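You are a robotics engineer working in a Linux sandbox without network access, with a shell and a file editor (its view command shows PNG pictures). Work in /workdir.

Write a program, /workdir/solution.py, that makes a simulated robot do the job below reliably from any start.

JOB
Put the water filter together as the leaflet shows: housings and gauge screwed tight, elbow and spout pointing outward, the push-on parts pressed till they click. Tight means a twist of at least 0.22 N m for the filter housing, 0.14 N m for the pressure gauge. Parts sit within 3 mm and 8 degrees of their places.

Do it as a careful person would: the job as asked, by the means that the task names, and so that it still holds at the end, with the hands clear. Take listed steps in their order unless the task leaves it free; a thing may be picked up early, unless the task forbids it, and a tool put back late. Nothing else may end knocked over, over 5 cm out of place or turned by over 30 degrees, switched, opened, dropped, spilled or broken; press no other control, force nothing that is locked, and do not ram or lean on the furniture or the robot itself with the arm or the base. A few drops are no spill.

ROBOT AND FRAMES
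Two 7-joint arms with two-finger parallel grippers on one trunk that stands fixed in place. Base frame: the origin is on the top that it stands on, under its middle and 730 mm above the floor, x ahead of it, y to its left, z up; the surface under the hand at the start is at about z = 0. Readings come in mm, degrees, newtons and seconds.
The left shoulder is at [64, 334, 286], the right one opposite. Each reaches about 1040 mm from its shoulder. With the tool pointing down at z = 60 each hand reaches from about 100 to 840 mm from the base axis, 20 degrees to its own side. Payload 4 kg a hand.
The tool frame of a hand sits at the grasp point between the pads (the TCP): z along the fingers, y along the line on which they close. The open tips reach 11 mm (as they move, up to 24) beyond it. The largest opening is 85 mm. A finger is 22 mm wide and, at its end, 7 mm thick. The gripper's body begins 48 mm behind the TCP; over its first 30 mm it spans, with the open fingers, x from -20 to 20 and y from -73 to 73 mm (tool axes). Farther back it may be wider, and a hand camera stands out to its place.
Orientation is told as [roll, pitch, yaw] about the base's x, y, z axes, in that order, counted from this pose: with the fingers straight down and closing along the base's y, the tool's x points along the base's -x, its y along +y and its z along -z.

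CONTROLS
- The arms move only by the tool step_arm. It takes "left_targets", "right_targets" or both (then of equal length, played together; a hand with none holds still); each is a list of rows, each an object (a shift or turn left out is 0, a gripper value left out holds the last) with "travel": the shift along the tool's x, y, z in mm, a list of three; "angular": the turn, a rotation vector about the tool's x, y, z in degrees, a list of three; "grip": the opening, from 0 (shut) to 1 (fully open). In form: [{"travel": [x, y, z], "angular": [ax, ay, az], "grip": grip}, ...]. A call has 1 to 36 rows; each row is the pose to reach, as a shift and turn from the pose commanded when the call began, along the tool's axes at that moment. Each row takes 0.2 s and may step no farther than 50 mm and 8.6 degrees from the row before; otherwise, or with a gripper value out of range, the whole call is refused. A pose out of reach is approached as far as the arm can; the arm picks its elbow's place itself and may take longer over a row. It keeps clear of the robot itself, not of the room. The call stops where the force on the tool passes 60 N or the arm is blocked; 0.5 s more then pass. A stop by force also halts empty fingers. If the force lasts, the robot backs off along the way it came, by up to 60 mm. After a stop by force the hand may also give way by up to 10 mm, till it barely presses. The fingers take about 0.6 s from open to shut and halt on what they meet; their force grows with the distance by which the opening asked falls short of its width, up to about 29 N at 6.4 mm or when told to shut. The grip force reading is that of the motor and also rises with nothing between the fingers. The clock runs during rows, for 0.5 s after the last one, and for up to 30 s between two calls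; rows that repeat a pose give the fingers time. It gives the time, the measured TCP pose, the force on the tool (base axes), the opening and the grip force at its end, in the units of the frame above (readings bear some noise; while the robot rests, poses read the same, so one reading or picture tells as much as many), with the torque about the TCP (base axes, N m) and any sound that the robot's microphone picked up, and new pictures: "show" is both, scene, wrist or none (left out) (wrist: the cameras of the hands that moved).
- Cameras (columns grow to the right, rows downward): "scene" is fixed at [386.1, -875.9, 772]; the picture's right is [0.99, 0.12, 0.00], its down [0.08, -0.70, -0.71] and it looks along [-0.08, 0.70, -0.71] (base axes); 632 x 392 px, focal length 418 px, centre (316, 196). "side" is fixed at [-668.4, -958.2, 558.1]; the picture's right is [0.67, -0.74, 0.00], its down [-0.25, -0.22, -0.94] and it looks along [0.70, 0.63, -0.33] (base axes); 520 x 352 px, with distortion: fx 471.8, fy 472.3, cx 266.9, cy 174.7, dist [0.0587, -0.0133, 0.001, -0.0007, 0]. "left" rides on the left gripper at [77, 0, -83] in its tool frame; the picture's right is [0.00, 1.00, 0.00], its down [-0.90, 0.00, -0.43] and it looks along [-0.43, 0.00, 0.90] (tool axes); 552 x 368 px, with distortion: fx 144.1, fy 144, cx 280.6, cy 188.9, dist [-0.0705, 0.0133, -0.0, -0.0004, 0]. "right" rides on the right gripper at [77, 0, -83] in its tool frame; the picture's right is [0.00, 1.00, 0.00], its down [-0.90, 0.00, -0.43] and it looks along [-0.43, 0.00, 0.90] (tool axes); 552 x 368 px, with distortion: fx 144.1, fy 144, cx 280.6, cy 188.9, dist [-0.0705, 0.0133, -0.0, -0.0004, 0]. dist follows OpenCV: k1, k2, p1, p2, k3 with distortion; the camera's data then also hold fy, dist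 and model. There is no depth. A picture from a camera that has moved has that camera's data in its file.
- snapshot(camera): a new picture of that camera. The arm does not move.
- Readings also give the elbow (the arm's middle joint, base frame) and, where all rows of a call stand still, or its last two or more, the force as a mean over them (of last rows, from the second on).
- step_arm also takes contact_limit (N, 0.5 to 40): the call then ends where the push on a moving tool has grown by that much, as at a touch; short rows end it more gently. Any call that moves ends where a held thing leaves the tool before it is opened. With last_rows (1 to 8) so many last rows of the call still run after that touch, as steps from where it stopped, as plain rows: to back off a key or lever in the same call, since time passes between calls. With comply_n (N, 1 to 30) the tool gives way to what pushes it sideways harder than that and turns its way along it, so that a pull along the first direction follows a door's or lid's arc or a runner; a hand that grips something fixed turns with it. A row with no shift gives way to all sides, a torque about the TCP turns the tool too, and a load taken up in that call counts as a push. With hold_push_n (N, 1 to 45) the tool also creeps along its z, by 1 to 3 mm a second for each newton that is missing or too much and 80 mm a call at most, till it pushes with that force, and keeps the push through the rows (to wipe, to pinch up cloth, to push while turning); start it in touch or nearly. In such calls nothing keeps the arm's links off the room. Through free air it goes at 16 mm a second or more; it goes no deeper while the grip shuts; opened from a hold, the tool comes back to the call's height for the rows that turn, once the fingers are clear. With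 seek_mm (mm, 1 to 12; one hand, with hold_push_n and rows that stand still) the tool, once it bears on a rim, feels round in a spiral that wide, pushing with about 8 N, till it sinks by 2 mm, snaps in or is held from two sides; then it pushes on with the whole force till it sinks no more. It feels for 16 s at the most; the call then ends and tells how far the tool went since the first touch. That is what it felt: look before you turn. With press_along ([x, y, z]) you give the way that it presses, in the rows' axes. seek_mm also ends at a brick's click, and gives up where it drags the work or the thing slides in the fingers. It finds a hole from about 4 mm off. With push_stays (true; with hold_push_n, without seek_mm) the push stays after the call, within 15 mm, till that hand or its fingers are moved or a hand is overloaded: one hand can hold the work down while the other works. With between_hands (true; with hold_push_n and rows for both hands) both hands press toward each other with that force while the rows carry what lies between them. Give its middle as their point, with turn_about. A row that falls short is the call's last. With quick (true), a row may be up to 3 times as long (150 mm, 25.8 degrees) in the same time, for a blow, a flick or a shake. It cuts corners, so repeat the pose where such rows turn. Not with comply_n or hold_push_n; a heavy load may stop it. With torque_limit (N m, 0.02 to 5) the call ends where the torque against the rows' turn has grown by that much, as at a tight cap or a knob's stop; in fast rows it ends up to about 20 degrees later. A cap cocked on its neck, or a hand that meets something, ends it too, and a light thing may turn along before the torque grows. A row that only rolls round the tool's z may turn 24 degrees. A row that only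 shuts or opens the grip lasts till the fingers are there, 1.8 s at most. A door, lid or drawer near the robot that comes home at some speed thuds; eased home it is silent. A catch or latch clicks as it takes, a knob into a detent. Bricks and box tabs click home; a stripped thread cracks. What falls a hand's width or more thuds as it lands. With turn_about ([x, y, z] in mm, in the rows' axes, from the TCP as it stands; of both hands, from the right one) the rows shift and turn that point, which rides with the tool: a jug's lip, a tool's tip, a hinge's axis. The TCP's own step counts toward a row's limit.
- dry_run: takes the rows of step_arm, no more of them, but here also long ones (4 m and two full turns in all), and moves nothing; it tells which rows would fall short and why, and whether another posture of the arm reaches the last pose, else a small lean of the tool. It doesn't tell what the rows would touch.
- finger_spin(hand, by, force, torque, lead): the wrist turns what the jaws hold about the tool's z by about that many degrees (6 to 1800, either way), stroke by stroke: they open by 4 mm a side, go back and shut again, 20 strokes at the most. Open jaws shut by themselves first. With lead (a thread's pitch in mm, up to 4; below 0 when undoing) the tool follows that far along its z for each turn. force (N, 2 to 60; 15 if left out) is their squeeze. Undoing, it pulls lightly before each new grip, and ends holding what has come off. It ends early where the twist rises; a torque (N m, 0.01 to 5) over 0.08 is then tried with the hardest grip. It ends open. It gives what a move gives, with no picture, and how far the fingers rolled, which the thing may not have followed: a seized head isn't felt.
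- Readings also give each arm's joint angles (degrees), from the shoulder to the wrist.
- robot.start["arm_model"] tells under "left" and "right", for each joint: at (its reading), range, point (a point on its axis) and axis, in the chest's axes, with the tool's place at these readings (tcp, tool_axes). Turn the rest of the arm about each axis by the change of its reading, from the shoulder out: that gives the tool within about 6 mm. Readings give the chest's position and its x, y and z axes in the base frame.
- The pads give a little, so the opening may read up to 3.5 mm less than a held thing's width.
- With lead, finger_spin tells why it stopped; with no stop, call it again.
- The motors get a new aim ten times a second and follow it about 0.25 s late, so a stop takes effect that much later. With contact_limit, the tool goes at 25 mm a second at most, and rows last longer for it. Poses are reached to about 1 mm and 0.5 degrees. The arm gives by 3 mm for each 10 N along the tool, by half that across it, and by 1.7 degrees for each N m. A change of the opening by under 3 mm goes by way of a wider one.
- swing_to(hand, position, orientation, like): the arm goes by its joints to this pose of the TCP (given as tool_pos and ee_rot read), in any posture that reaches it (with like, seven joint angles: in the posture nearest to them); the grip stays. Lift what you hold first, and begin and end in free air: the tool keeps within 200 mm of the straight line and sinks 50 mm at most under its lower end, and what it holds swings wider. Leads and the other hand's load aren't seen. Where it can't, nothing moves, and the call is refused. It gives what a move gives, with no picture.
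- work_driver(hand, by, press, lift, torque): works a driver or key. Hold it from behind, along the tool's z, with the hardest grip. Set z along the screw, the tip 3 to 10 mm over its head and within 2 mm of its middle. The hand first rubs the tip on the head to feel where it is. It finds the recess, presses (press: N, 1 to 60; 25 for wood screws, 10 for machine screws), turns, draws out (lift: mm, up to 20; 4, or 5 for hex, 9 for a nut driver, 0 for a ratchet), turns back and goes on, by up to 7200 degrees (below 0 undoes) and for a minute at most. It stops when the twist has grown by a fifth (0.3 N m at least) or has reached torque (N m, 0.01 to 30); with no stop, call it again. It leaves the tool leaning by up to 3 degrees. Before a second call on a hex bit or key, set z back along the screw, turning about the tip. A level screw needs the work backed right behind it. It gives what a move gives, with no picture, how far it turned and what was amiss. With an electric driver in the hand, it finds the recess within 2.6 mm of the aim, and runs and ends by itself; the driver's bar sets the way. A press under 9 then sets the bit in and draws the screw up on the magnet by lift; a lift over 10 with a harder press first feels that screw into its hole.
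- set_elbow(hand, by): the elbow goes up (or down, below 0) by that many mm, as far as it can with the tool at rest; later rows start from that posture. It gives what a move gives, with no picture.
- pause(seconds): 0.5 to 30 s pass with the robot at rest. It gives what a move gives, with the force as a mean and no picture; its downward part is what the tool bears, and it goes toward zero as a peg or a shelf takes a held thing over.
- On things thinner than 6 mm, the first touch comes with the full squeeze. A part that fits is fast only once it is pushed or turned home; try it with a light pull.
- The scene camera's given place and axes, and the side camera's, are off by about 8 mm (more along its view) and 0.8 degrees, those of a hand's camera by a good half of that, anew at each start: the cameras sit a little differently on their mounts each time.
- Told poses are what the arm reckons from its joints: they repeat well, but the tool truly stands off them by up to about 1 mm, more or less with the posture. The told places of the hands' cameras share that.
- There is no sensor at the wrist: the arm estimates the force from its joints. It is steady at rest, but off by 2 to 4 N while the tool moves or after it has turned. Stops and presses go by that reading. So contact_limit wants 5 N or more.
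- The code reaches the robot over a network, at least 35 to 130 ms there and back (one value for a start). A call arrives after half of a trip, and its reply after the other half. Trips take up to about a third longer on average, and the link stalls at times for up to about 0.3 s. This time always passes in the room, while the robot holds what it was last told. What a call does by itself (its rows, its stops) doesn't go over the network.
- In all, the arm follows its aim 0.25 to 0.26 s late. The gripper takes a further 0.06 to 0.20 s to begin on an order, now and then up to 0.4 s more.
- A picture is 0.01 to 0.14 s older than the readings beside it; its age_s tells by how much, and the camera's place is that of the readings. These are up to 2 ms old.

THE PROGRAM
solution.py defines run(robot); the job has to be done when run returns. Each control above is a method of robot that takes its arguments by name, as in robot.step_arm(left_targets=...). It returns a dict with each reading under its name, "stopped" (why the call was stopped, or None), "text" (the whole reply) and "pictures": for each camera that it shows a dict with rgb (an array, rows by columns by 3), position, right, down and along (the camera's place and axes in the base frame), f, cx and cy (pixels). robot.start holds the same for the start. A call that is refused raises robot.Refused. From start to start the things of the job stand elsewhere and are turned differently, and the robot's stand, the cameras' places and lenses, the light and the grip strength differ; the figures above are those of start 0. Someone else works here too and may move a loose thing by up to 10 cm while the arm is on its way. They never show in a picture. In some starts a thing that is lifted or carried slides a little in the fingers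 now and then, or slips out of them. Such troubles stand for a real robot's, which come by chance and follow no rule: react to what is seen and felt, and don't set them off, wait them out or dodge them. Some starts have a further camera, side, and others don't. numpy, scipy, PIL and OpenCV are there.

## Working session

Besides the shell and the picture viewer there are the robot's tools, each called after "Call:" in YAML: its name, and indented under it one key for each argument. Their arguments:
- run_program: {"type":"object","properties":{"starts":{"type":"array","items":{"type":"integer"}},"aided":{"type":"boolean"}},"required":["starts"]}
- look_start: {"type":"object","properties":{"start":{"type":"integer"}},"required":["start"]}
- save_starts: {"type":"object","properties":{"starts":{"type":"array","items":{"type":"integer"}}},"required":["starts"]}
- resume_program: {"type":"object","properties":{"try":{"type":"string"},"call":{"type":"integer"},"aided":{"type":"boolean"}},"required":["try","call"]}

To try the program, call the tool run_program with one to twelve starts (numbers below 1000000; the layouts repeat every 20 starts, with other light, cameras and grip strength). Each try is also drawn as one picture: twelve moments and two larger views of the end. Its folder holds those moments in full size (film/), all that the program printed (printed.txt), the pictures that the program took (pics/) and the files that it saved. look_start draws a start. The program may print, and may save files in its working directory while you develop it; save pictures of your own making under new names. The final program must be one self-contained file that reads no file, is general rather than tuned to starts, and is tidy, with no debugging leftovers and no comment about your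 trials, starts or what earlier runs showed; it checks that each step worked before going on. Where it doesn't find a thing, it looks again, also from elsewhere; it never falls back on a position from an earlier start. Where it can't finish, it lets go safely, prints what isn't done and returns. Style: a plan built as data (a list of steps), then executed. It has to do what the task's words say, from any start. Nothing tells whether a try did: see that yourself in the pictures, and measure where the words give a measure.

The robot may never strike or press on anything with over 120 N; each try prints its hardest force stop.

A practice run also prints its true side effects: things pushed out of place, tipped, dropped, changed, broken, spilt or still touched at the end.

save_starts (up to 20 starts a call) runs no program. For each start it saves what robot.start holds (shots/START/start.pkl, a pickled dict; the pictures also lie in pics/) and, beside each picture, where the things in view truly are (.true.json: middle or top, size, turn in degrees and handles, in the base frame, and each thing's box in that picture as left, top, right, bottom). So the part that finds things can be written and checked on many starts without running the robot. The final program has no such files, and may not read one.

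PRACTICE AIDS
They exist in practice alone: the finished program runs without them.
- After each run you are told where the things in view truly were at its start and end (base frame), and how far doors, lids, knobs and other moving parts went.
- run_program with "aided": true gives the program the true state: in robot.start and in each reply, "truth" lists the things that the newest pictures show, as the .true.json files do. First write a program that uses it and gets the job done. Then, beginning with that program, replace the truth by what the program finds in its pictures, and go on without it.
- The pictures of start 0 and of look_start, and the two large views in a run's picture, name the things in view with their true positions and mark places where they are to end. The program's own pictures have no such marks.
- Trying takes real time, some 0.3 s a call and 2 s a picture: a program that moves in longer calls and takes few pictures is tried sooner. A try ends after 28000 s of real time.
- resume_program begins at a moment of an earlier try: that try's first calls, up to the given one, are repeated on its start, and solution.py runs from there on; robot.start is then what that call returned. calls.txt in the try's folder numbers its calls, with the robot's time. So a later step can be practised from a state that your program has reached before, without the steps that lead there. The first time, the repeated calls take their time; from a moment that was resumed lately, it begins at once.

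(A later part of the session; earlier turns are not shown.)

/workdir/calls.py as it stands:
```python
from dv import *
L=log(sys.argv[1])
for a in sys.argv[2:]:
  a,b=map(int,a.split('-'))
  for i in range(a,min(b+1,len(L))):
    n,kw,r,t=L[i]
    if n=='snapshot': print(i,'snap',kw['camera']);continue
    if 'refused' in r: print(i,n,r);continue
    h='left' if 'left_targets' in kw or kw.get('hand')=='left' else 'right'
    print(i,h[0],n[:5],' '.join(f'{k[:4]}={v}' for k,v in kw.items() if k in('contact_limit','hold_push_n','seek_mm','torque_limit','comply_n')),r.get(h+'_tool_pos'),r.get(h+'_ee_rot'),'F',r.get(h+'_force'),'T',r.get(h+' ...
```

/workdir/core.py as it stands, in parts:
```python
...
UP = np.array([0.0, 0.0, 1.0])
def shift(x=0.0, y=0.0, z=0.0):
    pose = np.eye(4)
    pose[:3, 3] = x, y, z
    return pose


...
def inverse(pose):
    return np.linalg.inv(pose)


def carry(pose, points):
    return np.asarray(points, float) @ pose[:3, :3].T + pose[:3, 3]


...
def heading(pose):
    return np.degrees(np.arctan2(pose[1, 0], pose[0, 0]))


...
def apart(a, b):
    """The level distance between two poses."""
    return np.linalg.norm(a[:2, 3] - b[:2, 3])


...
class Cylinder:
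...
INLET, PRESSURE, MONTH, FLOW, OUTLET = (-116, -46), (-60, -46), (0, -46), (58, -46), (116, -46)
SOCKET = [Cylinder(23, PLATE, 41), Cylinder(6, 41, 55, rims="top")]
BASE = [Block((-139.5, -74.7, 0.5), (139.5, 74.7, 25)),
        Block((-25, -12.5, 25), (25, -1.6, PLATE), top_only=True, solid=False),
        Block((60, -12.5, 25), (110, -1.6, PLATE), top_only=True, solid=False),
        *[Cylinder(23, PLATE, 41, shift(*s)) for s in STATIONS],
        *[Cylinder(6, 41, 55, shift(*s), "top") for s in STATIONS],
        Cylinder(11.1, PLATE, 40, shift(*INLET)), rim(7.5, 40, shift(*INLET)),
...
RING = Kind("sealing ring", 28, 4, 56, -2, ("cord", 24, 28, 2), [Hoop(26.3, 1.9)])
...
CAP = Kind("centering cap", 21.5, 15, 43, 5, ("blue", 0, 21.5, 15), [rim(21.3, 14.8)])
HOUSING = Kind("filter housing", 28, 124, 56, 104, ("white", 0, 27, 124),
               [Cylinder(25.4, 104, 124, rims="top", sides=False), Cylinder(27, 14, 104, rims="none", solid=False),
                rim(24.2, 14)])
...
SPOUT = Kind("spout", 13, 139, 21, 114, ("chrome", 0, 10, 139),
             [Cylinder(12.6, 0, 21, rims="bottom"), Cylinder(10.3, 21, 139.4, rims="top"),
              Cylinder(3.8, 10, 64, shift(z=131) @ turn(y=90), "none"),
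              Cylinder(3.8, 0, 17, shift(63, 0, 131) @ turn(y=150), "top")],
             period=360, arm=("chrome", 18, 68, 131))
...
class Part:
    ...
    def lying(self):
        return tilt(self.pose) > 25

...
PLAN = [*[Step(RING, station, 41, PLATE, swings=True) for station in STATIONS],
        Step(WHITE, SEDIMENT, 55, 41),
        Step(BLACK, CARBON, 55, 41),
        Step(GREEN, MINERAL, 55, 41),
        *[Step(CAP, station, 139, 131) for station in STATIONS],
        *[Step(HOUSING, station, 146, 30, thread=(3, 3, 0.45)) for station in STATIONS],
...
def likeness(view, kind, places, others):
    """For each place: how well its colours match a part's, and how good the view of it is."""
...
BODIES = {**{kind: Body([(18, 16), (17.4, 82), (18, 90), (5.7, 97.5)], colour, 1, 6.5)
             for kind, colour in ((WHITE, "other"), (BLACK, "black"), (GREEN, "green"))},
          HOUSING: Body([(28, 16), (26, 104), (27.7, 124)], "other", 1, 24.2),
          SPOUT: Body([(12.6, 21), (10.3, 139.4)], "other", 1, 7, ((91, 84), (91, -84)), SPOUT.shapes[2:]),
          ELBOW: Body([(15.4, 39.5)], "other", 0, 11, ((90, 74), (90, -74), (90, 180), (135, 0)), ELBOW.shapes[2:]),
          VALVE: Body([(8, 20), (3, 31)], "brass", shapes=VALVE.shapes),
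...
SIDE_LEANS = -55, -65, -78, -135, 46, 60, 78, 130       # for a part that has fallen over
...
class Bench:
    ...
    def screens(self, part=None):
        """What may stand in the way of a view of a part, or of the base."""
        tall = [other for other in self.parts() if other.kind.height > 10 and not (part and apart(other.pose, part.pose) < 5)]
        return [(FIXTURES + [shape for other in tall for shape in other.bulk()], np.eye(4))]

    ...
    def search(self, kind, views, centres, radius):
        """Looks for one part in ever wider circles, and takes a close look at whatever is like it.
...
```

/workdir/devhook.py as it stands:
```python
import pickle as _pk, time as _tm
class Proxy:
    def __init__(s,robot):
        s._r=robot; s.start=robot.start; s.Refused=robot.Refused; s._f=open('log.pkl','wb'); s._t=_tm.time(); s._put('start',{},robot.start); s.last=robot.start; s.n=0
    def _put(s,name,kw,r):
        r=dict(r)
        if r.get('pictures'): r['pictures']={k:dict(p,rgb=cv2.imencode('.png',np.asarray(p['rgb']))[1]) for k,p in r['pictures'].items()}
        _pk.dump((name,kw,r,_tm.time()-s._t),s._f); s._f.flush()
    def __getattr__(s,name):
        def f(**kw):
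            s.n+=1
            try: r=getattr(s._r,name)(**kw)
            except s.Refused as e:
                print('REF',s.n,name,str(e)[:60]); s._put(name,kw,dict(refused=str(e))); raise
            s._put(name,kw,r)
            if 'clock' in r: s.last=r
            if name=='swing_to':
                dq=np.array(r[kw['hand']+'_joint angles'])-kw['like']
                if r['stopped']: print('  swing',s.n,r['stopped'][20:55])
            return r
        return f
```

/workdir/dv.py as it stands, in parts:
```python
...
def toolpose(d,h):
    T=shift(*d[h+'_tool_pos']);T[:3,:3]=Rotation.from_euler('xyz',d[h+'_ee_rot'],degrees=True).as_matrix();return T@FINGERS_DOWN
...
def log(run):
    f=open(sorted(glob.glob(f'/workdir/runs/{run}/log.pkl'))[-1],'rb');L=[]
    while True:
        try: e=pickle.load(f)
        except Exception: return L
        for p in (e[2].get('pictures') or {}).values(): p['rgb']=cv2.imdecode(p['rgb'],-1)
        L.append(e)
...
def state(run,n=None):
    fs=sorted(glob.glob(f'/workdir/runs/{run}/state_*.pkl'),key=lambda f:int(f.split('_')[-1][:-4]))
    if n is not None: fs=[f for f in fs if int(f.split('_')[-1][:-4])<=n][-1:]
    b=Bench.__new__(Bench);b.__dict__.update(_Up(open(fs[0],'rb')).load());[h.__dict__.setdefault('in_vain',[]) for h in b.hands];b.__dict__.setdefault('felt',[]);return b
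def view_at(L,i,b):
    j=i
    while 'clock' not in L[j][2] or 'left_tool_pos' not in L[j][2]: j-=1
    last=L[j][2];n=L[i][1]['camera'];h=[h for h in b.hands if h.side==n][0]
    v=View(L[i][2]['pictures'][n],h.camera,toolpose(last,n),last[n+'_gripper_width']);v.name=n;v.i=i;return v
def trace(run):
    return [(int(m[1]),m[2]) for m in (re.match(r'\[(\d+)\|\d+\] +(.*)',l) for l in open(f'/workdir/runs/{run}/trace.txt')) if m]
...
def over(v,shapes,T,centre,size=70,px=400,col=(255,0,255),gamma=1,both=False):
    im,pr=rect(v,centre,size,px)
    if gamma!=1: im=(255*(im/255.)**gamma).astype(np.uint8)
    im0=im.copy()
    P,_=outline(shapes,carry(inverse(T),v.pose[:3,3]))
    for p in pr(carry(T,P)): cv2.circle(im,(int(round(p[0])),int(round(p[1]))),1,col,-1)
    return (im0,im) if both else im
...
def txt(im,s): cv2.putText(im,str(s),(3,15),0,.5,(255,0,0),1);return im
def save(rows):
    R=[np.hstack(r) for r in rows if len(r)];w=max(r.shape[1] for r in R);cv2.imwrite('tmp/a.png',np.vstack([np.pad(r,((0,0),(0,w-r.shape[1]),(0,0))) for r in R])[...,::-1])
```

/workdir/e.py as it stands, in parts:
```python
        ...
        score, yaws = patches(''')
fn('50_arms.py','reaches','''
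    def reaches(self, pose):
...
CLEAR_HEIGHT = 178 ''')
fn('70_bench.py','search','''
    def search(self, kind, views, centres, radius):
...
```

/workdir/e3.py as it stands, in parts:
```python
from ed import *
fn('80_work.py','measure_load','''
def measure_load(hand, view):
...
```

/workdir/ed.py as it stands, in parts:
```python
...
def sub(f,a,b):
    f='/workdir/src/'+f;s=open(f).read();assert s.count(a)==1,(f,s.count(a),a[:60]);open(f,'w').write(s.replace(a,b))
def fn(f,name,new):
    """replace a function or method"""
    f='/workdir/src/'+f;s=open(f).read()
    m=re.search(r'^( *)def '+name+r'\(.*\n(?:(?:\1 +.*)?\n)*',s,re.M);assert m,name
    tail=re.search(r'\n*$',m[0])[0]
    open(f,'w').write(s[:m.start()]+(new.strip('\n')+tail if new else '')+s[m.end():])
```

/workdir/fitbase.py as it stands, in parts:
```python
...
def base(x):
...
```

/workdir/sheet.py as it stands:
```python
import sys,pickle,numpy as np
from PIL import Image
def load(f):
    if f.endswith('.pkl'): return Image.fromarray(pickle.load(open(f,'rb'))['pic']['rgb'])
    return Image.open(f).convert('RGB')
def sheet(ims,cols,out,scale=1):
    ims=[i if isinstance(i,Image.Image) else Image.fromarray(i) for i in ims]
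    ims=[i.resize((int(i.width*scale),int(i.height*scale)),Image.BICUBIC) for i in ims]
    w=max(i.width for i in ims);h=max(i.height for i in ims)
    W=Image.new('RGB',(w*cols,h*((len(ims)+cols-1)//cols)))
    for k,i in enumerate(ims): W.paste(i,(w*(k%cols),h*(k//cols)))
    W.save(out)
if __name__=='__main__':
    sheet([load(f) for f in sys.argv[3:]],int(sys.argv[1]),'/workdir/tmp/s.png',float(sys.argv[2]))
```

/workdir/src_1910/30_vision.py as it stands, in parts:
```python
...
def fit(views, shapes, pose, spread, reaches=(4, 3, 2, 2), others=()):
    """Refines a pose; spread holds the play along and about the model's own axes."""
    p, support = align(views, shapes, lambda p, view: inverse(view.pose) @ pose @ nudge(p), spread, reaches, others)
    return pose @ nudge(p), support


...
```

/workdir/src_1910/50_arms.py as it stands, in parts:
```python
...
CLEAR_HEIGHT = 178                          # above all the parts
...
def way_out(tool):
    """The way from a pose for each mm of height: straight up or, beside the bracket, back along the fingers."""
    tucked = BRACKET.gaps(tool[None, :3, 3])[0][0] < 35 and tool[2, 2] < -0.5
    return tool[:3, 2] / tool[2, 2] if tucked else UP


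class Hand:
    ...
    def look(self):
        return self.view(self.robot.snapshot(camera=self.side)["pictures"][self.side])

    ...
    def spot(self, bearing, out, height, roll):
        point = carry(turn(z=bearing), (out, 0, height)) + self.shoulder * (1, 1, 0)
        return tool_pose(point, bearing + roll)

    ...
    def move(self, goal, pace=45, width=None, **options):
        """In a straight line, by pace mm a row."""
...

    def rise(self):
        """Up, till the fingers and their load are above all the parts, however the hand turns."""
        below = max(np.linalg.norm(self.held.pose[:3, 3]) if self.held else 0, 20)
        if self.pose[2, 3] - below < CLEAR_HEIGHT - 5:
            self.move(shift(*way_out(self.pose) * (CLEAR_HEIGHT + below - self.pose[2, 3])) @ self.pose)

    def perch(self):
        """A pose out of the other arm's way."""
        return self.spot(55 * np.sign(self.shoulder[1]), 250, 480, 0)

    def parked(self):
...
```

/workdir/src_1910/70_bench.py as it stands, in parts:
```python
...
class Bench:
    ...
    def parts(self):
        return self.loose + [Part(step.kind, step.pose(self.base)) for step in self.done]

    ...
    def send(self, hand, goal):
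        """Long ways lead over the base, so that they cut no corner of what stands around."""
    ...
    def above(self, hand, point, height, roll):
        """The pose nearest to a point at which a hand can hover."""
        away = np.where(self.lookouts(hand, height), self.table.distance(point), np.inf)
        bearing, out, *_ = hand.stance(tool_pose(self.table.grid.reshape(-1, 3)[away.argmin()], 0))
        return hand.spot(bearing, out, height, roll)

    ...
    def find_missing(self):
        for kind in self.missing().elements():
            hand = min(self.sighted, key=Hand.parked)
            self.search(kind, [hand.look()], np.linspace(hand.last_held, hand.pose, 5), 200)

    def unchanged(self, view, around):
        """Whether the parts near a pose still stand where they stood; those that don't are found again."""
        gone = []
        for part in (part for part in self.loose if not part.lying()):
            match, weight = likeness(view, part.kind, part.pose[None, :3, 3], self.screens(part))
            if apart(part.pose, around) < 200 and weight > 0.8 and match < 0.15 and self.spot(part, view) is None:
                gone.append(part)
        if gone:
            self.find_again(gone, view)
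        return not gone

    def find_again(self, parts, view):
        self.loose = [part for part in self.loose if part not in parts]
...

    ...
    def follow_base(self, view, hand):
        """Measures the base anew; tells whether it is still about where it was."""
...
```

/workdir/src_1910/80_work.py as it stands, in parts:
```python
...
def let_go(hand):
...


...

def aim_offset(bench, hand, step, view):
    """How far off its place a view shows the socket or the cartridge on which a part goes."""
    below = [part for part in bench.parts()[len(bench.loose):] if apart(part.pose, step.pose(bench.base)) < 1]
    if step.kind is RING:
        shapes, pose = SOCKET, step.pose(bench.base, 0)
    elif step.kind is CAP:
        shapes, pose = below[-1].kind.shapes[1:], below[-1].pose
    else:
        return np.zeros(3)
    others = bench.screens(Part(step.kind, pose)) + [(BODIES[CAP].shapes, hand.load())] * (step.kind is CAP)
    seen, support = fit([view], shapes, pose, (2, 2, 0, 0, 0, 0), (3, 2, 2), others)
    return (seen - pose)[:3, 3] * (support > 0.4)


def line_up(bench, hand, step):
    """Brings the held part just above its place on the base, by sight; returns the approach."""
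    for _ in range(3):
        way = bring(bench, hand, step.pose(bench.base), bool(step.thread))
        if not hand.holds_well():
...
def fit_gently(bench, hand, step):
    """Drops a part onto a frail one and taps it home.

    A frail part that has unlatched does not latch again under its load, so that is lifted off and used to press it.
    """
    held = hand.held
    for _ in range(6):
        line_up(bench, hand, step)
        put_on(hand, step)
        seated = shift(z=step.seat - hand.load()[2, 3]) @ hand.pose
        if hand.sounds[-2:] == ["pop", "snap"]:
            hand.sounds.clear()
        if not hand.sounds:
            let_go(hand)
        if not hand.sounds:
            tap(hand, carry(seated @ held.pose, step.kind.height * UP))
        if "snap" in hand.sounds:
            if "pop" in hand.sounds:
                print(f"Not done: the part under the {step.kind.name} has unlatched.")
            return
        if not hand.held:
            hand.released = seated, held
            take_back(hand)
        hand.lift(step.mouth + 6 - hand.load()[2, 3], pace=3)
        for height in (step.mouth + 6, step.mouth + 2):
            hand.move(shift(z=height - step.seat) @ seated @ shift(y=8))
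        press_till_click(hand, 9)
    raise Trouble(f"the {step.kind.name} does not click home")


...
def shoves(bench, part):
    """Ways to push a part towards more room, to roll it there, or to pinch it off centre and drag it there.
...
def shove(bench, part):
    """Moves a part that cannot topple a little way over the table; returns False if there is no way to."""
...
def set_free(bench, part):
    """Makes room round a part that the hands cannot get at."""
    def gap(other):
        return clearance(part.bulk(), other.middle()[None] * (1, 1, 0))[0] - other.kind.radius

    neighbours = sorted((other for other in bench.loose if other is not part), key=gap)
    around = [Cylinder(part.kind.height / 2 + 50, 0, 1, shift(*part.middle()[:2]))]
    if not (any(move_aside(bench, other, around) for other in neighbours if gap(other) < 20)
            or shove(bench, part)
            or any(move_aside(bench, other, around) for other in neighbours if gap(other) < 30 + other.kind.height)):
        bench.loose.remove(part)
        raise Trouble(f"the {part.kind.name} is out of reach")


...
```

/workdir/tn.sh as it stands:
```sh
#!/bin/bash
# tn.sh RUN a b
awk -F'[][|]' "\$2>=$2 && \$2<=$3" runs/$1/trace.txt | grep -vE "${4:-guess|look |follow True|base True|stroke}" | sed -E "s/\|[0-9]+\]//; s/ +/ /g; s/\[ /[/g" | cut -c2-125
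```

```bash
cd /workdir && ./tn.sh 036_start111 1264 2000 | head -30; ./tn.sh 035_start83 940 2000 | grep -v CHOOSE | tail -12;  for r in runs/03[56]_start*; do f=$r/trace.txt; n=$(grep -n "STEP 19" $f | tail -1 | cut -d: -f1); [ -z "$n" ] && continue; echo $r $(tail -n +$n $f | grep -E "CHOOSE" | tail -1 | sed -E 's/.*\) \(//; s/via.*//') $(tail -n +$n $f | grep -E "seated" | tail -1 | sed -E 's/.*seated//; s/sup.*//'); done
```

```text
1264 load [0.1 -0.2 0. -0. -0. -0.1] sup 0.62 0.64
1267 press 7 [212.7 33.3 53. ] -> [212.6 32.7 52.9] 
1301 TROUBLE too many calls
1309 load [0.1 -0.1 -0. 0. 0. 0.5] sup 0.58 0.58
1313 stood ('spout', 440, 220, 70, 0)
973 press 7 [444.7 -266.9 53.1] -> [445.9 -267.2 53.1] 
1084 peck 37 caught 53.1 found [1.9 -2.4] []
1084 TROUBLE the spout does not go on
1091 load [0.2 0.1 -0. 0. 0. -1.2] sup 0.47 0.64 [0.3 0.1 -1.6 0. -3.2 1.2]
1095 stood ('spout', 410, -31, 70, 0)
1096 STEP 19 spout real 2501
1098 follow False [-4.3 -4.2 0. 0.5] sup 0.65 like 0.78
1109 load [0.2 0.4 0. 0. 0. -0.2] sup 0.57 0.64 [0.8 -0.5 -1.6 0. -0.4 0.9]
1111 load [0.3 -0.1 0. 0. -0. 0.1] sup 0.63 0.62 [0.5 0.1 -0.9 0. 0.6 0.1]
1114 press 7 [445.7 -267.3 34.7] -> [445.7 -267.3 34.7] 
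1114 on [445.7 -267.3 34.7] ['snap']
1117 seated [-0.5 -0.3 -0.2 0. 0. 0.7] sup 0.67 0.59 ['snap']
runs/035_start81 'left', 'lean', 0, 'tw', -20, 'yaw', 0) [-0.3 -0.3 0.1 0. 0. 0. ]
runs/035_start83 'right', 'lean', 0, 'tw', 0, 'yaw', 0) [-0.5 -0.3 -0.2 0. 0. 0.7]
runs/035_start86 'left', 'lean', 0, 'tw', 160, 'yaw', 0) [-0.6 0.4 1.7 0. 0. 1.7]
runs/035_start89 'left', 'lean', 0, 'tw', 20, 'yaw', 0) [0.5 0.3 1.8 0. 0. 0.6]
runs/035_start92 'left', 'lean', -8, 'tw', 160, 'yaw', 0) [ 0.1 -0. 1.9 0. 0. -0.8]
runs/035_start94 'right', 'lean', 0, 'tw', -20, 'yaw', 0) [ 0. 0.2 -0.7 0. 0. -0.7]
runs/035_start95 'left', 'lean', 0, 'tw', 20, 'yaw', 0) [-0.3 0.6 0.8 0. 0. 0. ]
runs/035_start97 'left', 'lean', 0, 'tw', 0, 'yaw', 0) [-0.1 0.2 1.4 0. 0. 0.3]
runs/035_start98 'left', 'lean', 0, 'tw', 160, 'yaw', 0) [-0.4 0.4 1.3 0. 0. 0.7]
runs/036_start100 'right', 'lean', 4, 'tw', 160, 'yaw', 0) [ 0.1 0.1 1. 0. 0. -3.2]
runs/036_start101 'left', 'lean', 0, 'tw', -20, 'yaw', 0) [-0.1 -0.1 1.5 0. 0. 0.2]
runs/036_start102 'left', 'lean', 0, 'tw', 20, 'yaw', 0) [ 0.7 0.5 2.6 0. 0. -0.2]
runs/036_start103 'right', 'lean', 8, 'tw', -20, 'yaw', 0) [1.2 0.3 1.6 0. 0. 0.7]
runs/036_start105
runs/036_start108 'right', 'lean', 0, 'tw', 200, 'yaw', 0) [-0.4 -0.4 0.5 0. 0. -0.2]
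runs/036_start110 'left', 'lean', 8, 'tw', 160, 'yaw', 0) [-0.8 0.1 0.3 0. 0. 1. ]
runs/036_start111 'left', 'lean', 0, 'tw', 0, 'yaw', 0)
runs/036_start113 'left', 'lean', 8, 'tw', 20, 'yaw', 0) [1. 0.5 2.4 0. 0. 0.2]
runs/036_start116 'left', 'lean', 0, 'tw', 0, 'yaw', 0) [ 0.4 -0.2 2.6 0. 0. -0.2]
runs/036_start87 'right', 'lean', 0, 'tw', 200, 'yaw', 0) [ 0. -0.1 0.5 0. 0. 3.8]
runs/036_start99 'right', 'lean', 0, 'tw', 200, 'yaw', 0) [ 0.1 0.3 0.8 0. 0. -0.1]
```

```bash
cd /workdir && cat > t52.py <<'E'
from dv import *
run='036_start111'
L=log(run);b=state(run,1074)
rows=[]
for i in (1091,1093,1262,1264):
    if L[i][0]!='snapshot': print(i,L[i][0]);continue
    v=view_at(L,i,b);c=carry(b.base,(*OUTLET,50))
    a,o=over(v,BASE,b.base,c,size=110,px=330,both=True)
    rows+=[txt(o,i)]
save([rows])
print(b.base[:3,3],heading(b.base))
E
python3 t52.py; python3 calls.py 036_start111 1090-1100 | cut -c1-200
```

```text
[254.55 149.56   0.  ] -88.15617502932614
1090 l swing  [211.9, 30.9, 315.9] [0.1, 0.5, 72.3] F [1.3, 2.7, -0.5] T 0.49 w 20.8  
1091 snap left
1092 l step_  [212.7, 33.0, 206.6] [0.0, 0.1, 72.3] F [1.8, 3.1, -0.7] T 0.52 w 20.8  
1093 snap left
1094 l step_  [211.7, 33.8, 197.0] [0.0, 0.1, 72.3] F [0.3, 3.0, -1.8] T 0.63 w 20.8  
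1095 l step_ cont=6 [211.6, 33.9, 191.3] [0.1, 0.0, 72.3] F [-0.3, 1.3, 2.3] T 0.05 w 20.8  row 4 (left hand): the force on the tool changed by as much as was as
1096 l step_ hold=7 [211.5, 33.2, 191.1] [0.1, 0.0, 72.3] F [0.6, 0.8, 5.9] T 0.04 w 20.8  
1097 l step_  [211.5, 33.2, 194.2] [0.0, 0.1, 72.3] F [0.1, 0.8, -0.8] T -0.04 w 20.8  
1098 l step_  [211.9, 33.8, 192.0] [0.0, 0.1, 72.4] F [0.1, 0.4, -0.6] T 0.03 w 20.8  
1099 l step_  [211.6, 33.6, 191.0] [0.1, 0.0, 72.3] F [0.7, 1.2, 8.2] T 0.07 w 20.8  
1100 l step_  [211.9, 33.3, 193.0] [0.0, 0.1, 72.3] F [1.2, 0.5, -0.1] T 0.04 w 20.8  
```

View /workdir/tmp/a.png

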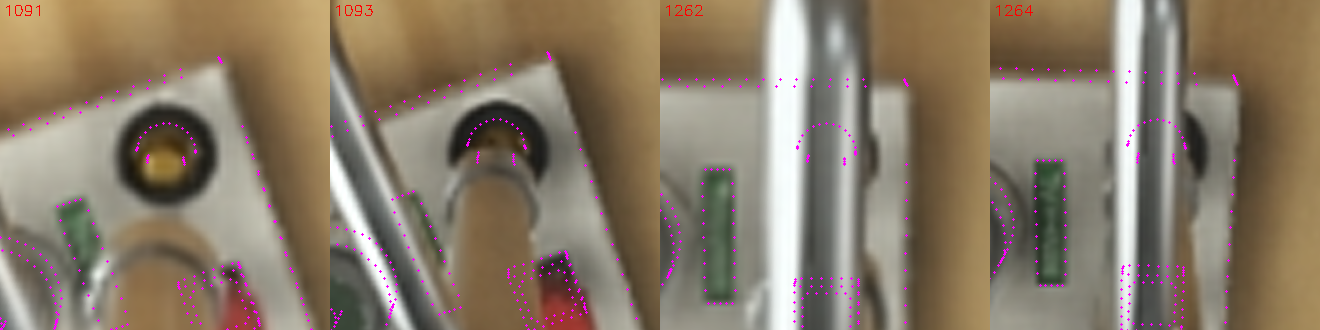

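```bash
cd /workdir && grep -n "def align" -A48 src/30_vision.py; cat > t53.py <<'E'
from dv import *
import os
rows=[[]]
for run in sorted(os.listdir('runs')):
    if not re.match('03[56]_start',run): continue
    T=trace(run)
    idx=[k for k,(n,s) in enumerate(T) if s.startswith('STEP 19')]
    if not idx: continue
    L=None
    for k in range(idx[0],len(T)-1):
        n,s=T[k]
        if s.startswith('CHOOSE'): m=re.search(r"'lean', (-?\d+), 'tw', (-?\d+)",s);lean,tw=int(m[1]),int(m[2])
        if s.startswith('load'): last=n;fresh=True
        if s.startswith('press 7') and fresh:
            fresh=False
            z=float(re.findall(r'[-\d.]+',s.split('->')[1])[2])
            L=L or log(run);b=state(run,T[idx[0]][0]);v=view_at(L,last,b)
            tool=v.pose@inverse(v.camera.mount)
            base,_=fit([v],BASE,b.base,(3,3,0,0,0,1),others=b.screens())
            # the tool when it went down
            t2=toolpose(L[last+1][2],v.name)
            aim=PLAN[19].pose(base,58)
            held=inverse(t2)@aim
            pose=tool@held
            foot=[Cylinder(12.6,0,21,rims='bottom')]
            p,sup=fit([v],foot,pose,(2,2,0,0,0,0),(3,2,2),[(SPOUT.shapes[2:],pose)])
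            print(run,last,lean,tw,'CAUGHT' if z>45 else '      ',(inverse(tool)@p)[:2,3]-held[:2,3],'%.2f'%sup)
            if len(rows[-1])==6: rows.append([])
            rows[-1].append(txt(over(v,foot,pose,carry(pose,(0,0,5)),size=60,px=220),run[-3:]+(' C' if z>45 else '')))
save(rows)
E
python3 t53.py
```

```text
119:def align(views, shapes, placed, spread, reaches, others=(), start=None):
120-    """Finds the numbers p for which the model, at placed(p, view) in each camera's frame, lies on edges.
121-
122-    spread tells how far each number may be from 0.  Returns p and the share of the outline that edges bear out.
123-    """
124-    spread = np.asarray(spread, float)
125-    free = np.flatnonzero(spread)
126-    p = np.zeros(len(spread)) if start is None else np.array(start, float)
127-    for reach in reaches:
128-        errors, slopes, weights = [], [], []
129-        for view in views:
130-            now = placed(p, view)
131-            points, tangents = visible_outline(view, shapes, now, others)
132-            if len(points) < 5:
133-                continue
134-            found, normal, weight = find_edges(view, carry(now, points), tangents @ now[:3, :3].T, reach)
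135-            poses = [now] + [placed(p + 0.02 * np.eye(len(p))[i], view) for i in free]
136-            off = ((view.pixels(np.array([carry(pose, points) for pose in poses])) - found) * normal).sum(2)
137-            errors.append(off[0])
138-            slopes.append((off[1:] - off[0]).T / 0.02)
139-            weights.append(weight)
140-        if not errors:
141-            return p, 0.0
142-        errors, slopes, weights = np.concatenate(errors), np.vstack(slopes), np.concatenate(weights)
143-        step, prior = np.zeros(len(free)), spread[free] ** -2
144-        for k in range(10):
145-            w = 0.3 * weights / (max(0.4, 0.5 * reach * 0.7 ** k) ** 2 + (errors + slopes @ step) ** 2)
146-            step = -np.linalg.solve(slopes.T @ (slopes * w[:, None]) + np.diag(prior),
147-                                    slopes.T @ (w * errors) + prior * p[free])
148-        p[free] += step
149-    return p, float(np.mean(np.sqrt(weights) * np.exp(-((errors + slopes @ step) / 0.9) ** 2)))
150-
151-
152-def fit(views, shapes, pose, spread, reaches=(4, 3, 2, 2), others=()):
153-    """Refines a pose; spread holds the play along and about the model's own axes."""
154-    p, support = align(views, shapes, lambda p, view: inverse(view.pose) @ pose @ nudge(p), spread, reaches, others)
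155-    return pose @ nudge(p), support
156-
157-
158-def base_pattern(yaw, cell):
159-    """The base from above, in the tones of View.tones with white at 0."""
160-    span = np.arange(-168, 169, cell)
161-    x, y, _ = np.moveaxis(carry(turn(z=-yaw), lattice(span, span, [0])[:, :, 0]), 2, 0)
162-    pattern = np.full(x.shape + (3,), (-0.4, 0.25, 0.45), np.float32)
163-    pattern[(abs(x) < 140) & (abs(y) < 75)] = 0
164-    spots = [(s, 24, (-0.5, -0.04, -0.04)) for s in STATIONS]
165-    spots += [(INLET, 12, (-0.8, 0, 0)), (FLOW, 12, (-0.6, 0, 0))]
166-    spots += [(PRESSURE, 12, (-0.6, 0.25, 0.8)), (OUTLET, 12, (-0.6, 0.25, 0.8))]
167-    for (u, v), radius, tone in spots:
035_start81 881 0 -20        [ 0.13 -0.51] 0.72
035_start83 970 8 -20 CAUGHT [-0.56 -0.48] 0.83
035_start83 1111 0 0        [ 1.05 -0.19] 0.70
035_start86 915 0 160        [ 0.63 -0.36] 0.78
035_start89 1228 0 20        [ 1.17 -0.37] 0.86
035_start92 948 -8 160        [ 0.66 -0.14] 0.84
035_start94 909 0 -20        [ 0.51 -1.86] 0.64
035_start95 1468 0 20        [ 0.65 -0.35] 0.73
035_start97 995 0 0        [1.23 0.27] 0.70
035_start98 876 0 160        [ 0.76 -0.6 ] 0.83
036_start100 1073 4 160        [ 0.7  -0.72] 0.86
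036_start101 1019 0 -20 CAUGHT [-0.99 -0.46] 0.82
036_start102 1172 0 20        [0.57 1.15] 0.75
036_start103 1054 8 -20        [0.28 0.41] 0.89
036_start108 1085 0 200        [ 1.94 -0.15] 0.85
036_start110 1301 8 160        [ 0.84 -0.15] 0.73
036_start111 1093 0 -20 CAUGHT [-0.9  -0.34] 0.71
036_start111 1264 0 0 CAUGHT [-1.54  0.32] 0.66
036_start113 1069 8 20        [0.3  0.82] 0.76
036_start116 1294 0 0        [ 1.47 -0.65] 0.76
036_start87 979 0 200        [0.82 1.04] 0.80
036_start99 1079 0 200        [1.11 0.04] 0.80
```

View /workdir/tmp/a.png

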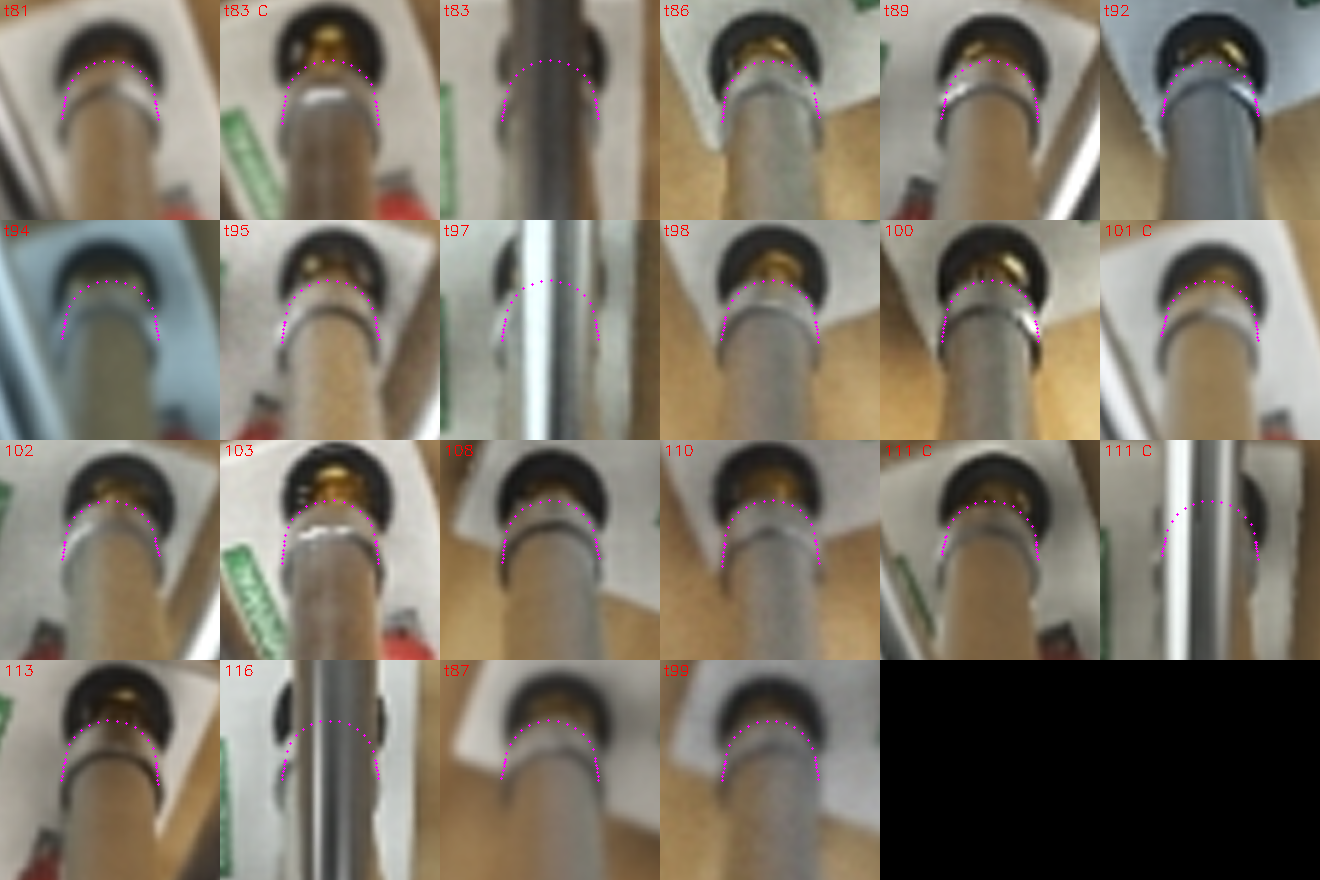

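```bash
cd /workdir && python3 calls.py 036_start116 418-430 | cut -c1-170; ./tn.sh 036_start116 405 470 | head -40;  ./tn.sh 036_start113 380 2000 | grep -E "TROUBLE|FAILED|housing" | head -24
```

```text
418 snap left
419 l step_  [103.5, 429.3, 103.4] [13.0, -39.6, 173.4] F [0.1, -0.4, 0.4] T 0.15 w 72.5  
420 snap left
421 l step_  [103.0, 429.0, 94.5] [13.1, -39.0, 173.7] F [-0.1, -0.1, 0.6] T 0.19 w 72.5  
422 l step_ cont=10 [103.8, 429.6, 32.5] [13.0, -39.0, 173.7] F [1.3, 0.7, 1.9] T -0.1 w 72.5  
423 l step_  [103.5, 429.5, 32.7] [13.3, -39.3, 173.5] F [0.9, 1.8, 1.2] T -0.05 w 56.1  
424 l step_  [103.4, 427.8, 211.4] [13.1, -39.1, 173.5] F [-0.1, 0.9, -2.2] T -0.09 w 56.1  
425 l swing  [247.9, 638.2, 225.3] [0.4, 0.0, 58.8] F [-4.3, -6.6, 10.3] T -0.06 w 55.5  
426 snap left
427 snap right
428 snap scene
429 l step_  [249.9, 640.5, 241.1] [0.0, -0.2, 58.6] F [-0.5, 1.0, -2.5] T -0.29 w 55.5  
430 l swing  [337.6, 885.2, 184.2] [0.7, -42.9, 63.1] F [1.0, 1.3, -1.8] T -0.17 w 54.9 thud 
414 SEARCH filter housing 15 []
414 STEP 10 filter housing real 2072
414 CHOOSE 10 filter housing (74, 428, 28, 90) ('left', 'lean', 130, 'tw', 0, 'yaw', -170) via [325.3 915.4 28. -114.4]
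425 TROUBLE the left hand did not get where it was sent
436 LOST [('filter housing', array([323.2, 856.4, 28. , -116.6]))] sup 0.64 like 0.00
450 SEARCH filter housing 5 [('housing', 350, 907, 28, 90)]
450 stood ('housing', 352, 912, 31, 87)
392 SEARCH filter housing 4 [('housing', 344, -20, 28, 90)]
392 STEP 9 filter housing real 1601
392 CHOOSE 9 filter housing (506, -335, 62, 0) ('right', 'lean', 0, 'tw', 0, 'yaw', 0) via None
442 STEP 10 filter housing real 1818
442 CHOOSE 10 filter housing (-1, -121, 62, 0) ('right', 'lean', 0, 'tw', 0, 'yaw', -280) via None
516 STEP 11 filter housing real 2104
516 CHOOSE 11 filter housing (344, -20, 28, 90) None via None
516 ROLL ('housing', 344, -20, 28, 90) False ('housing', 344, -20, 28, 90)
516 TROUBLE the filter housing is out of reach
533 SEARCH filter housing 5 [('housing', 344, -20, 28, 90)]
533 STEP 11 filter housing real 2205
533 CHOOSE 11 filter housing (344, -20, 28, 90) None via None
533 ROLL ('housing', 344, -20, 28, 90) False ('housing', 344, -20, 28, 90)
533 TROUBLE the filter housing is out of reach
549 SEARCH filter housing 4 [('housing', 344, -20, 28, 90)]
549 STEP 11 filter housing real 2298
549 CHOOSE 11 filter housing (344, -20, 28, 90) None via None
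549 ROLL ('housing', 344, -20, 28, 90) False ('housing', 344, -20, 28, 90)
549 TROUBLE the filter housing is out of reach
565 SEARCH filter housing 4 [('housing', 344, -20, 28, 90)]
565 STEP 11 filter housing real 2402
565 CHOOSE 11 filter housing (344, -20, 28, 90) None via None
565 ROLL ('housing', 344, -20, 28, 90) False ('housing', 344, -20, 28, 90)
565 TROUBLE the filter housing is out of reach
```

```bash
cd /workdir && cat > e2.py <<'E'
from ed import *
fn('50_arms.py','rise','''
    def rise(self):
        """Up, till the fingers and their load are above all the parts, however the hand turns."""
        below = 20
        if self.held:
            ends = carry(self.held.pose, np.outer((0, self.held.kind.height), UP))
            below = max(*np.linalg.norm(ends, axis=1), below) + self.held.kind.radius * (self.grasp.lean in SIDE_LEANS)
        if self.pose[2, 3] - below < CLEAR_HEIGHT - 5:
            self.move(shift(*way_out(self.pose) * (CLEAR_HEIGHT + below - self.pose[2, 3])) @ self.pose)
''')
fn('80_work.py','aim_offset','''
def aim_offset(bench, hand, step, view):
    """How far a view shows the aim to be off: by the socket or cartridge that a part goes on, or by the spout's foot."""
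    below = [part for part in bench.parts()[len(bench.loose):] if apart(part.pose, step.pose(bench.base)) < 1]
    if step.kind is SPOUT:
        load = hand.load()
        seen, support = fit([view], SPOUT.shapes[:1], load, (2, 0.4, 0, 0, 0, 0), (3, 2, 2), [(SPOUT.shapes[2:], load)])
        return (0.9 * hand.pose[:3, 0] + (load - seen)[:3, 3]) * (1, 1, 0) * (support > 0.4)
    if step.kind is RING:
        shapes, pose = SOCKET, step.pose(bench.base, 0)
    elif step.kind is CAP:
        shapes, pose = below[-1].kind.shapes[1:], below[-1].pose
    else:
        return np.zeros(3)
    others = bench.screens(Part(step.kind, pose)) + [(BODIES[CAP].shapes, hand.load())] * (step.kind is CAP)
    seen, support = fit([view], shapes, pose, (2, 2, 0, 0, 0, 0), (3, 2, 2), others)
    return (seen - pose)[:3, 3] * (support > 0.4)
''')
sub('80_work.py','''        if hand.sounds[-2:] == ["pop", "snap"]:
            hand.sounds.clear()
        if not hand.sounds:
            let_go(hand)
''','''        hand.sounds = " ".join(hand.sounds).replace("pop snap", "").split()     # it latched again at once
        if hand.sounds != ["pop"]:
            let_go(hand)
''')
sub('80_work.py','''        if "snap" in hand.sounds:
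            if "pop" in hand.sounds:
''','''        if "snap" in hand.sounds:
            if hand.sounds.count("pop") >= hand.sounds.count("snap"):
''')
sub('80_work.py','''            or shove(bench, part)
''','''            or any(shove(bench, other) for other in [part] + neighbours if gap(other) < 20)
''')
fn('70_bench.py','unchanged','''
    def gone(self, part, view):
        """Whether a view clearly shows that a part no longer stands where it stood."""
        match, weight = likeness(view, part.kind, part.pose[None, :3, 3], self.screens(part))
        return weight > 0.8 and match < 0.15 and self.spot(part, view) is None

    def take_stock(self):
        """Looks for what has got lost, and for what that may have knocked off the stations that are still open."""
        self.find_missing()
        hand = min(self.sighted, key=Hand.parked)
        self.send(hand, self.above(hand, self.base[:3, 3], 280, 0))
        view = hand.look()
        if self.follow_base(view, hand):
            for station in STATIONS:
                stack = [step for step in self.done if step.port == station]
                while len(stack) in (2, 3) and self.gone(Part(stack[-1].kind, stack[-1].pose(self.base)), view):
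                    self.done.remove(stack.pop())
        self.find_missing()

    def unchanged(self, view, around):
        """Whether the parts near a pose still stand where they stood; those that don't are found again."""
        near = [part for part in self.loose if apart(part.pose, around) < 200 and not part.lying()]
        gone = [part for part in near if self.gone(part, view)]
        if gone:
            self.find_again(gone, view)
        return not gone
''')
E
python3 e2.py && ./build.sh final && cat > t54.py <<'E'
from dv import *
import os
b=state('036_start113',516)
h=[p for p in b.loose if p.kind is HOUSING][0]
for o in b.loose:
    if apart(o.pose,h.pose)<130 and o is not h:
        S=sorted(shoves(b,o),key=lambda s:-s[0]);print(o.kind.name,o.pose[:3,3],[(round(s[0],1),s[1],s[5]) for s in S[:3]])
n=0
for run in sorted(os.listdir('runs')):
    if not re.match('03[56]_start',run): continue
    T=trace(run);L=log(run)
    steps=[(c,int(s.split()[1])) for c,s in T if s.startswith('STEP')]
    for (c,k),(c2,_) in zip(steps,steps[1:]):
        if not 4<=k<=11: continue
        b=state(run,c);last=None;m=0
        for i in range(c,c2):
            if 'left_tool_pos' in L[i][2]: last=L[i][2]
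            if L[i][0]=='snapshot' and L[i][1]['camera'] in('left','right') and last:
                s=L[i][1]['camera'];P=toolpose(last,s)
                if last[s+'_gripper_width']>60 and 235<P[2,3]<340 and apart(P,b.base)<220 and m<2:
                    v=view_at(L,i,b);m+=1
                    for st in STATIONS:
                        stack=[x for x in b.done if x.port==st]
                        while len(stack) in(2,3):
                            part=Part(stack[-1].kind,stack[-1].pose(b.base));n+=1
                            ma,w=likeness(v,part.kind,part.pose[None,:3,3],b.screens(part))
                            g=b.gone(part,v)
                            if g or (w>.8 and ma<.25): print(run,i,k,part.kind.name,ma,w,g)
                            if not g: break
                            stack.pop()
print(n)
E
timeout 550 python3 t54.py | tail -50
```

```text
valve knob [ 304.36 -180.41    0.  ] [(np.float64(32.1), 'push', array([-43.47,  11.65,   0.  ])), (np.float64(32.1), 'push', array([-43.47,  11.65,   0.  ])), (np.float64(31.4), 'push', array([-45.,   0.,   0.]))]
inlet elbow [383.47 -43.98   0.  ] [(np.float64(29.8), 'drag', array([ 30.31, -17.5 ,   0.  ])), (np.float64(29.2), 'drag', array([ 30.31, -17.5 ,   0.  ])), (np.float64(28.8), 'drag', array([ 30.31, -17.5 ,   0.  ]))]
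036_start116 454 10 centering cap [0.] [1.] True
036_start116 454 10 black cartridge [0.13] [1.] True
036_start116 522 10 centering cap [0.] [1.] True
036_start116 522 10 black cartridge [0.] [1.] True
036_start116 651 11 centering cap [0.] [1.] False
036_start116 653 11 centering cap [0.] [1.] True
72
```

```bash
cd /workdir && grep -n "carry_out\|STEP\|RESUME\|too many" b_full.py devhook.py | cut -c1-330; cat ver.py; awk 'length>120{print FILENAME": "FNR": "$0}' src/*.py; sed -n 1,22p src/10_geometry.py
```

```text
b_full.py:41:    _say('STEP',PLAN.index(step),step.kind.name,'real',round(_tm.time()-_R[0]._t))
b_full.py:43:_wrap(None,'carry_out',None,_save)
b_full.py:46:    global PLAN,RESUME
b_full.py:48:    if RESUME:
b_full.py:50:        if 'resume.pkl' in RESUME:
b_full.py:51:            _,RESUME,_N[0],xy=min(_pk.load(open(RESUME,'rb')),key=lambda t:np.linalg.norm(t[0]-np.r_[now['left_tool_pos'],now['right_tool_pos']]))
b_full.py:52:        st=_pk.load(open(_os.path.dirname(RESUME)+'/log.pkl','rb'))[2]
b_full.py:56:            s.__dict__.update(_Up(open(RESUME,'rb')).load())
b_full.py:81:_wrap(None,'carry_out',_count)
# end-state check of runs: sounds, screw results, warnings, last close view
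from dv import *
import os
ims=[]
for d in sorted(sum([glob.glob(f'runs/{a}*') for a in sys.argv[1:]],[]),key=lambda d:(d[:8],int(d.split('start')[1]))):
    run=os.path.basename(d);T=trace(run);L=log(run)
    warn=[(i,m) for i,e in enumerate(L) for m in re.findall(r'leant on[^.;\n]{0,30}|crack|pop',str(e[2].get('text'))) if i]
    tight=''.join(s.split()[1][0] for n,s in T if s.startswith('tight'))
    snaps=sum('snap' in str(e[2].get('heard')) for e in L)
    print(run,'tight',tight,'snaps',snaps,warn[:5])
    if 'Stopped' in open(d+'/printed.txt').read(): continue
    n=[n for n,s in T if s.startswith('seated')][-1];b=state(run,9999);v=view_at(L,n,b)
    g=lattice(np.arange(110,-130,-.8),np.arange(-190,210,.8),[45])[:,:,0][...,[1,0,2]]
    ims.append(txt(sample(v.rgb,v.project(carry(b.base,g)),cv2.INTER_CUBIC),run))
save([ims[i:i+3] for i in range(0,len(ims),3)])
src/70_bench.py: 39:         tall = [other for other in self.parts() if other.kind.height > 10 and not (part and apart(other.pose, part.pose) < 5)]
src/70_bench.py: 146:                      for sighting in sightings(views, kind, level, self.vacant(kind, level, kind.radius - 4), self.screens())]
src/70_bench.py: 220:             for belief, pose in sightings(views, kind, level, self.vacant(kind, level, kind.radius - 6), self.screens()):
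src/70_bench.py: 298:             pose, support = fit([view], kind.shapes, part.pose, (4, 4, 0, 0, 0, 4 * bool(kind.period)), (3, 2, 2), others)
src/80_work.py: 190:     """How far a view shows the aim to be off: by the socket or cartridge that a part goes on, or by the spout's foot."""
src/80_work.py: 430:             moves += [("drag", foot + off * way, max(kind.height, kind.width) + OPEN_TO_TAKE, 35 * way) for off in (3, 7)]
src/80_work.py: 433:         for move, hand, yaw, lean in product(moves * int(gain > 2), bench.sighted, range(0, 360, 45), (0, 20, -20, 35, -35)):
"""Puts the water filter together, in the order of its leaflet.

Lengths are in mm, angles in degrees, and poses are 4 x 4 matrices.  A part's
own frame sits at the middle of its underside, with z along its axis.
"""
import re
from collections import Counter
from contextlib import suppress
from copy import copy
from dataclasses import dataclass
from functools import lru_cache
from itertools import combinations, product

import cv2
import numpy as np
from scipy import ndimage, optimize
from scipy.spatial.transform import Rotation

# ---------------------------------------------------------------- geometry

UP = np.array([0.0, 0.0, 1.0])
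```

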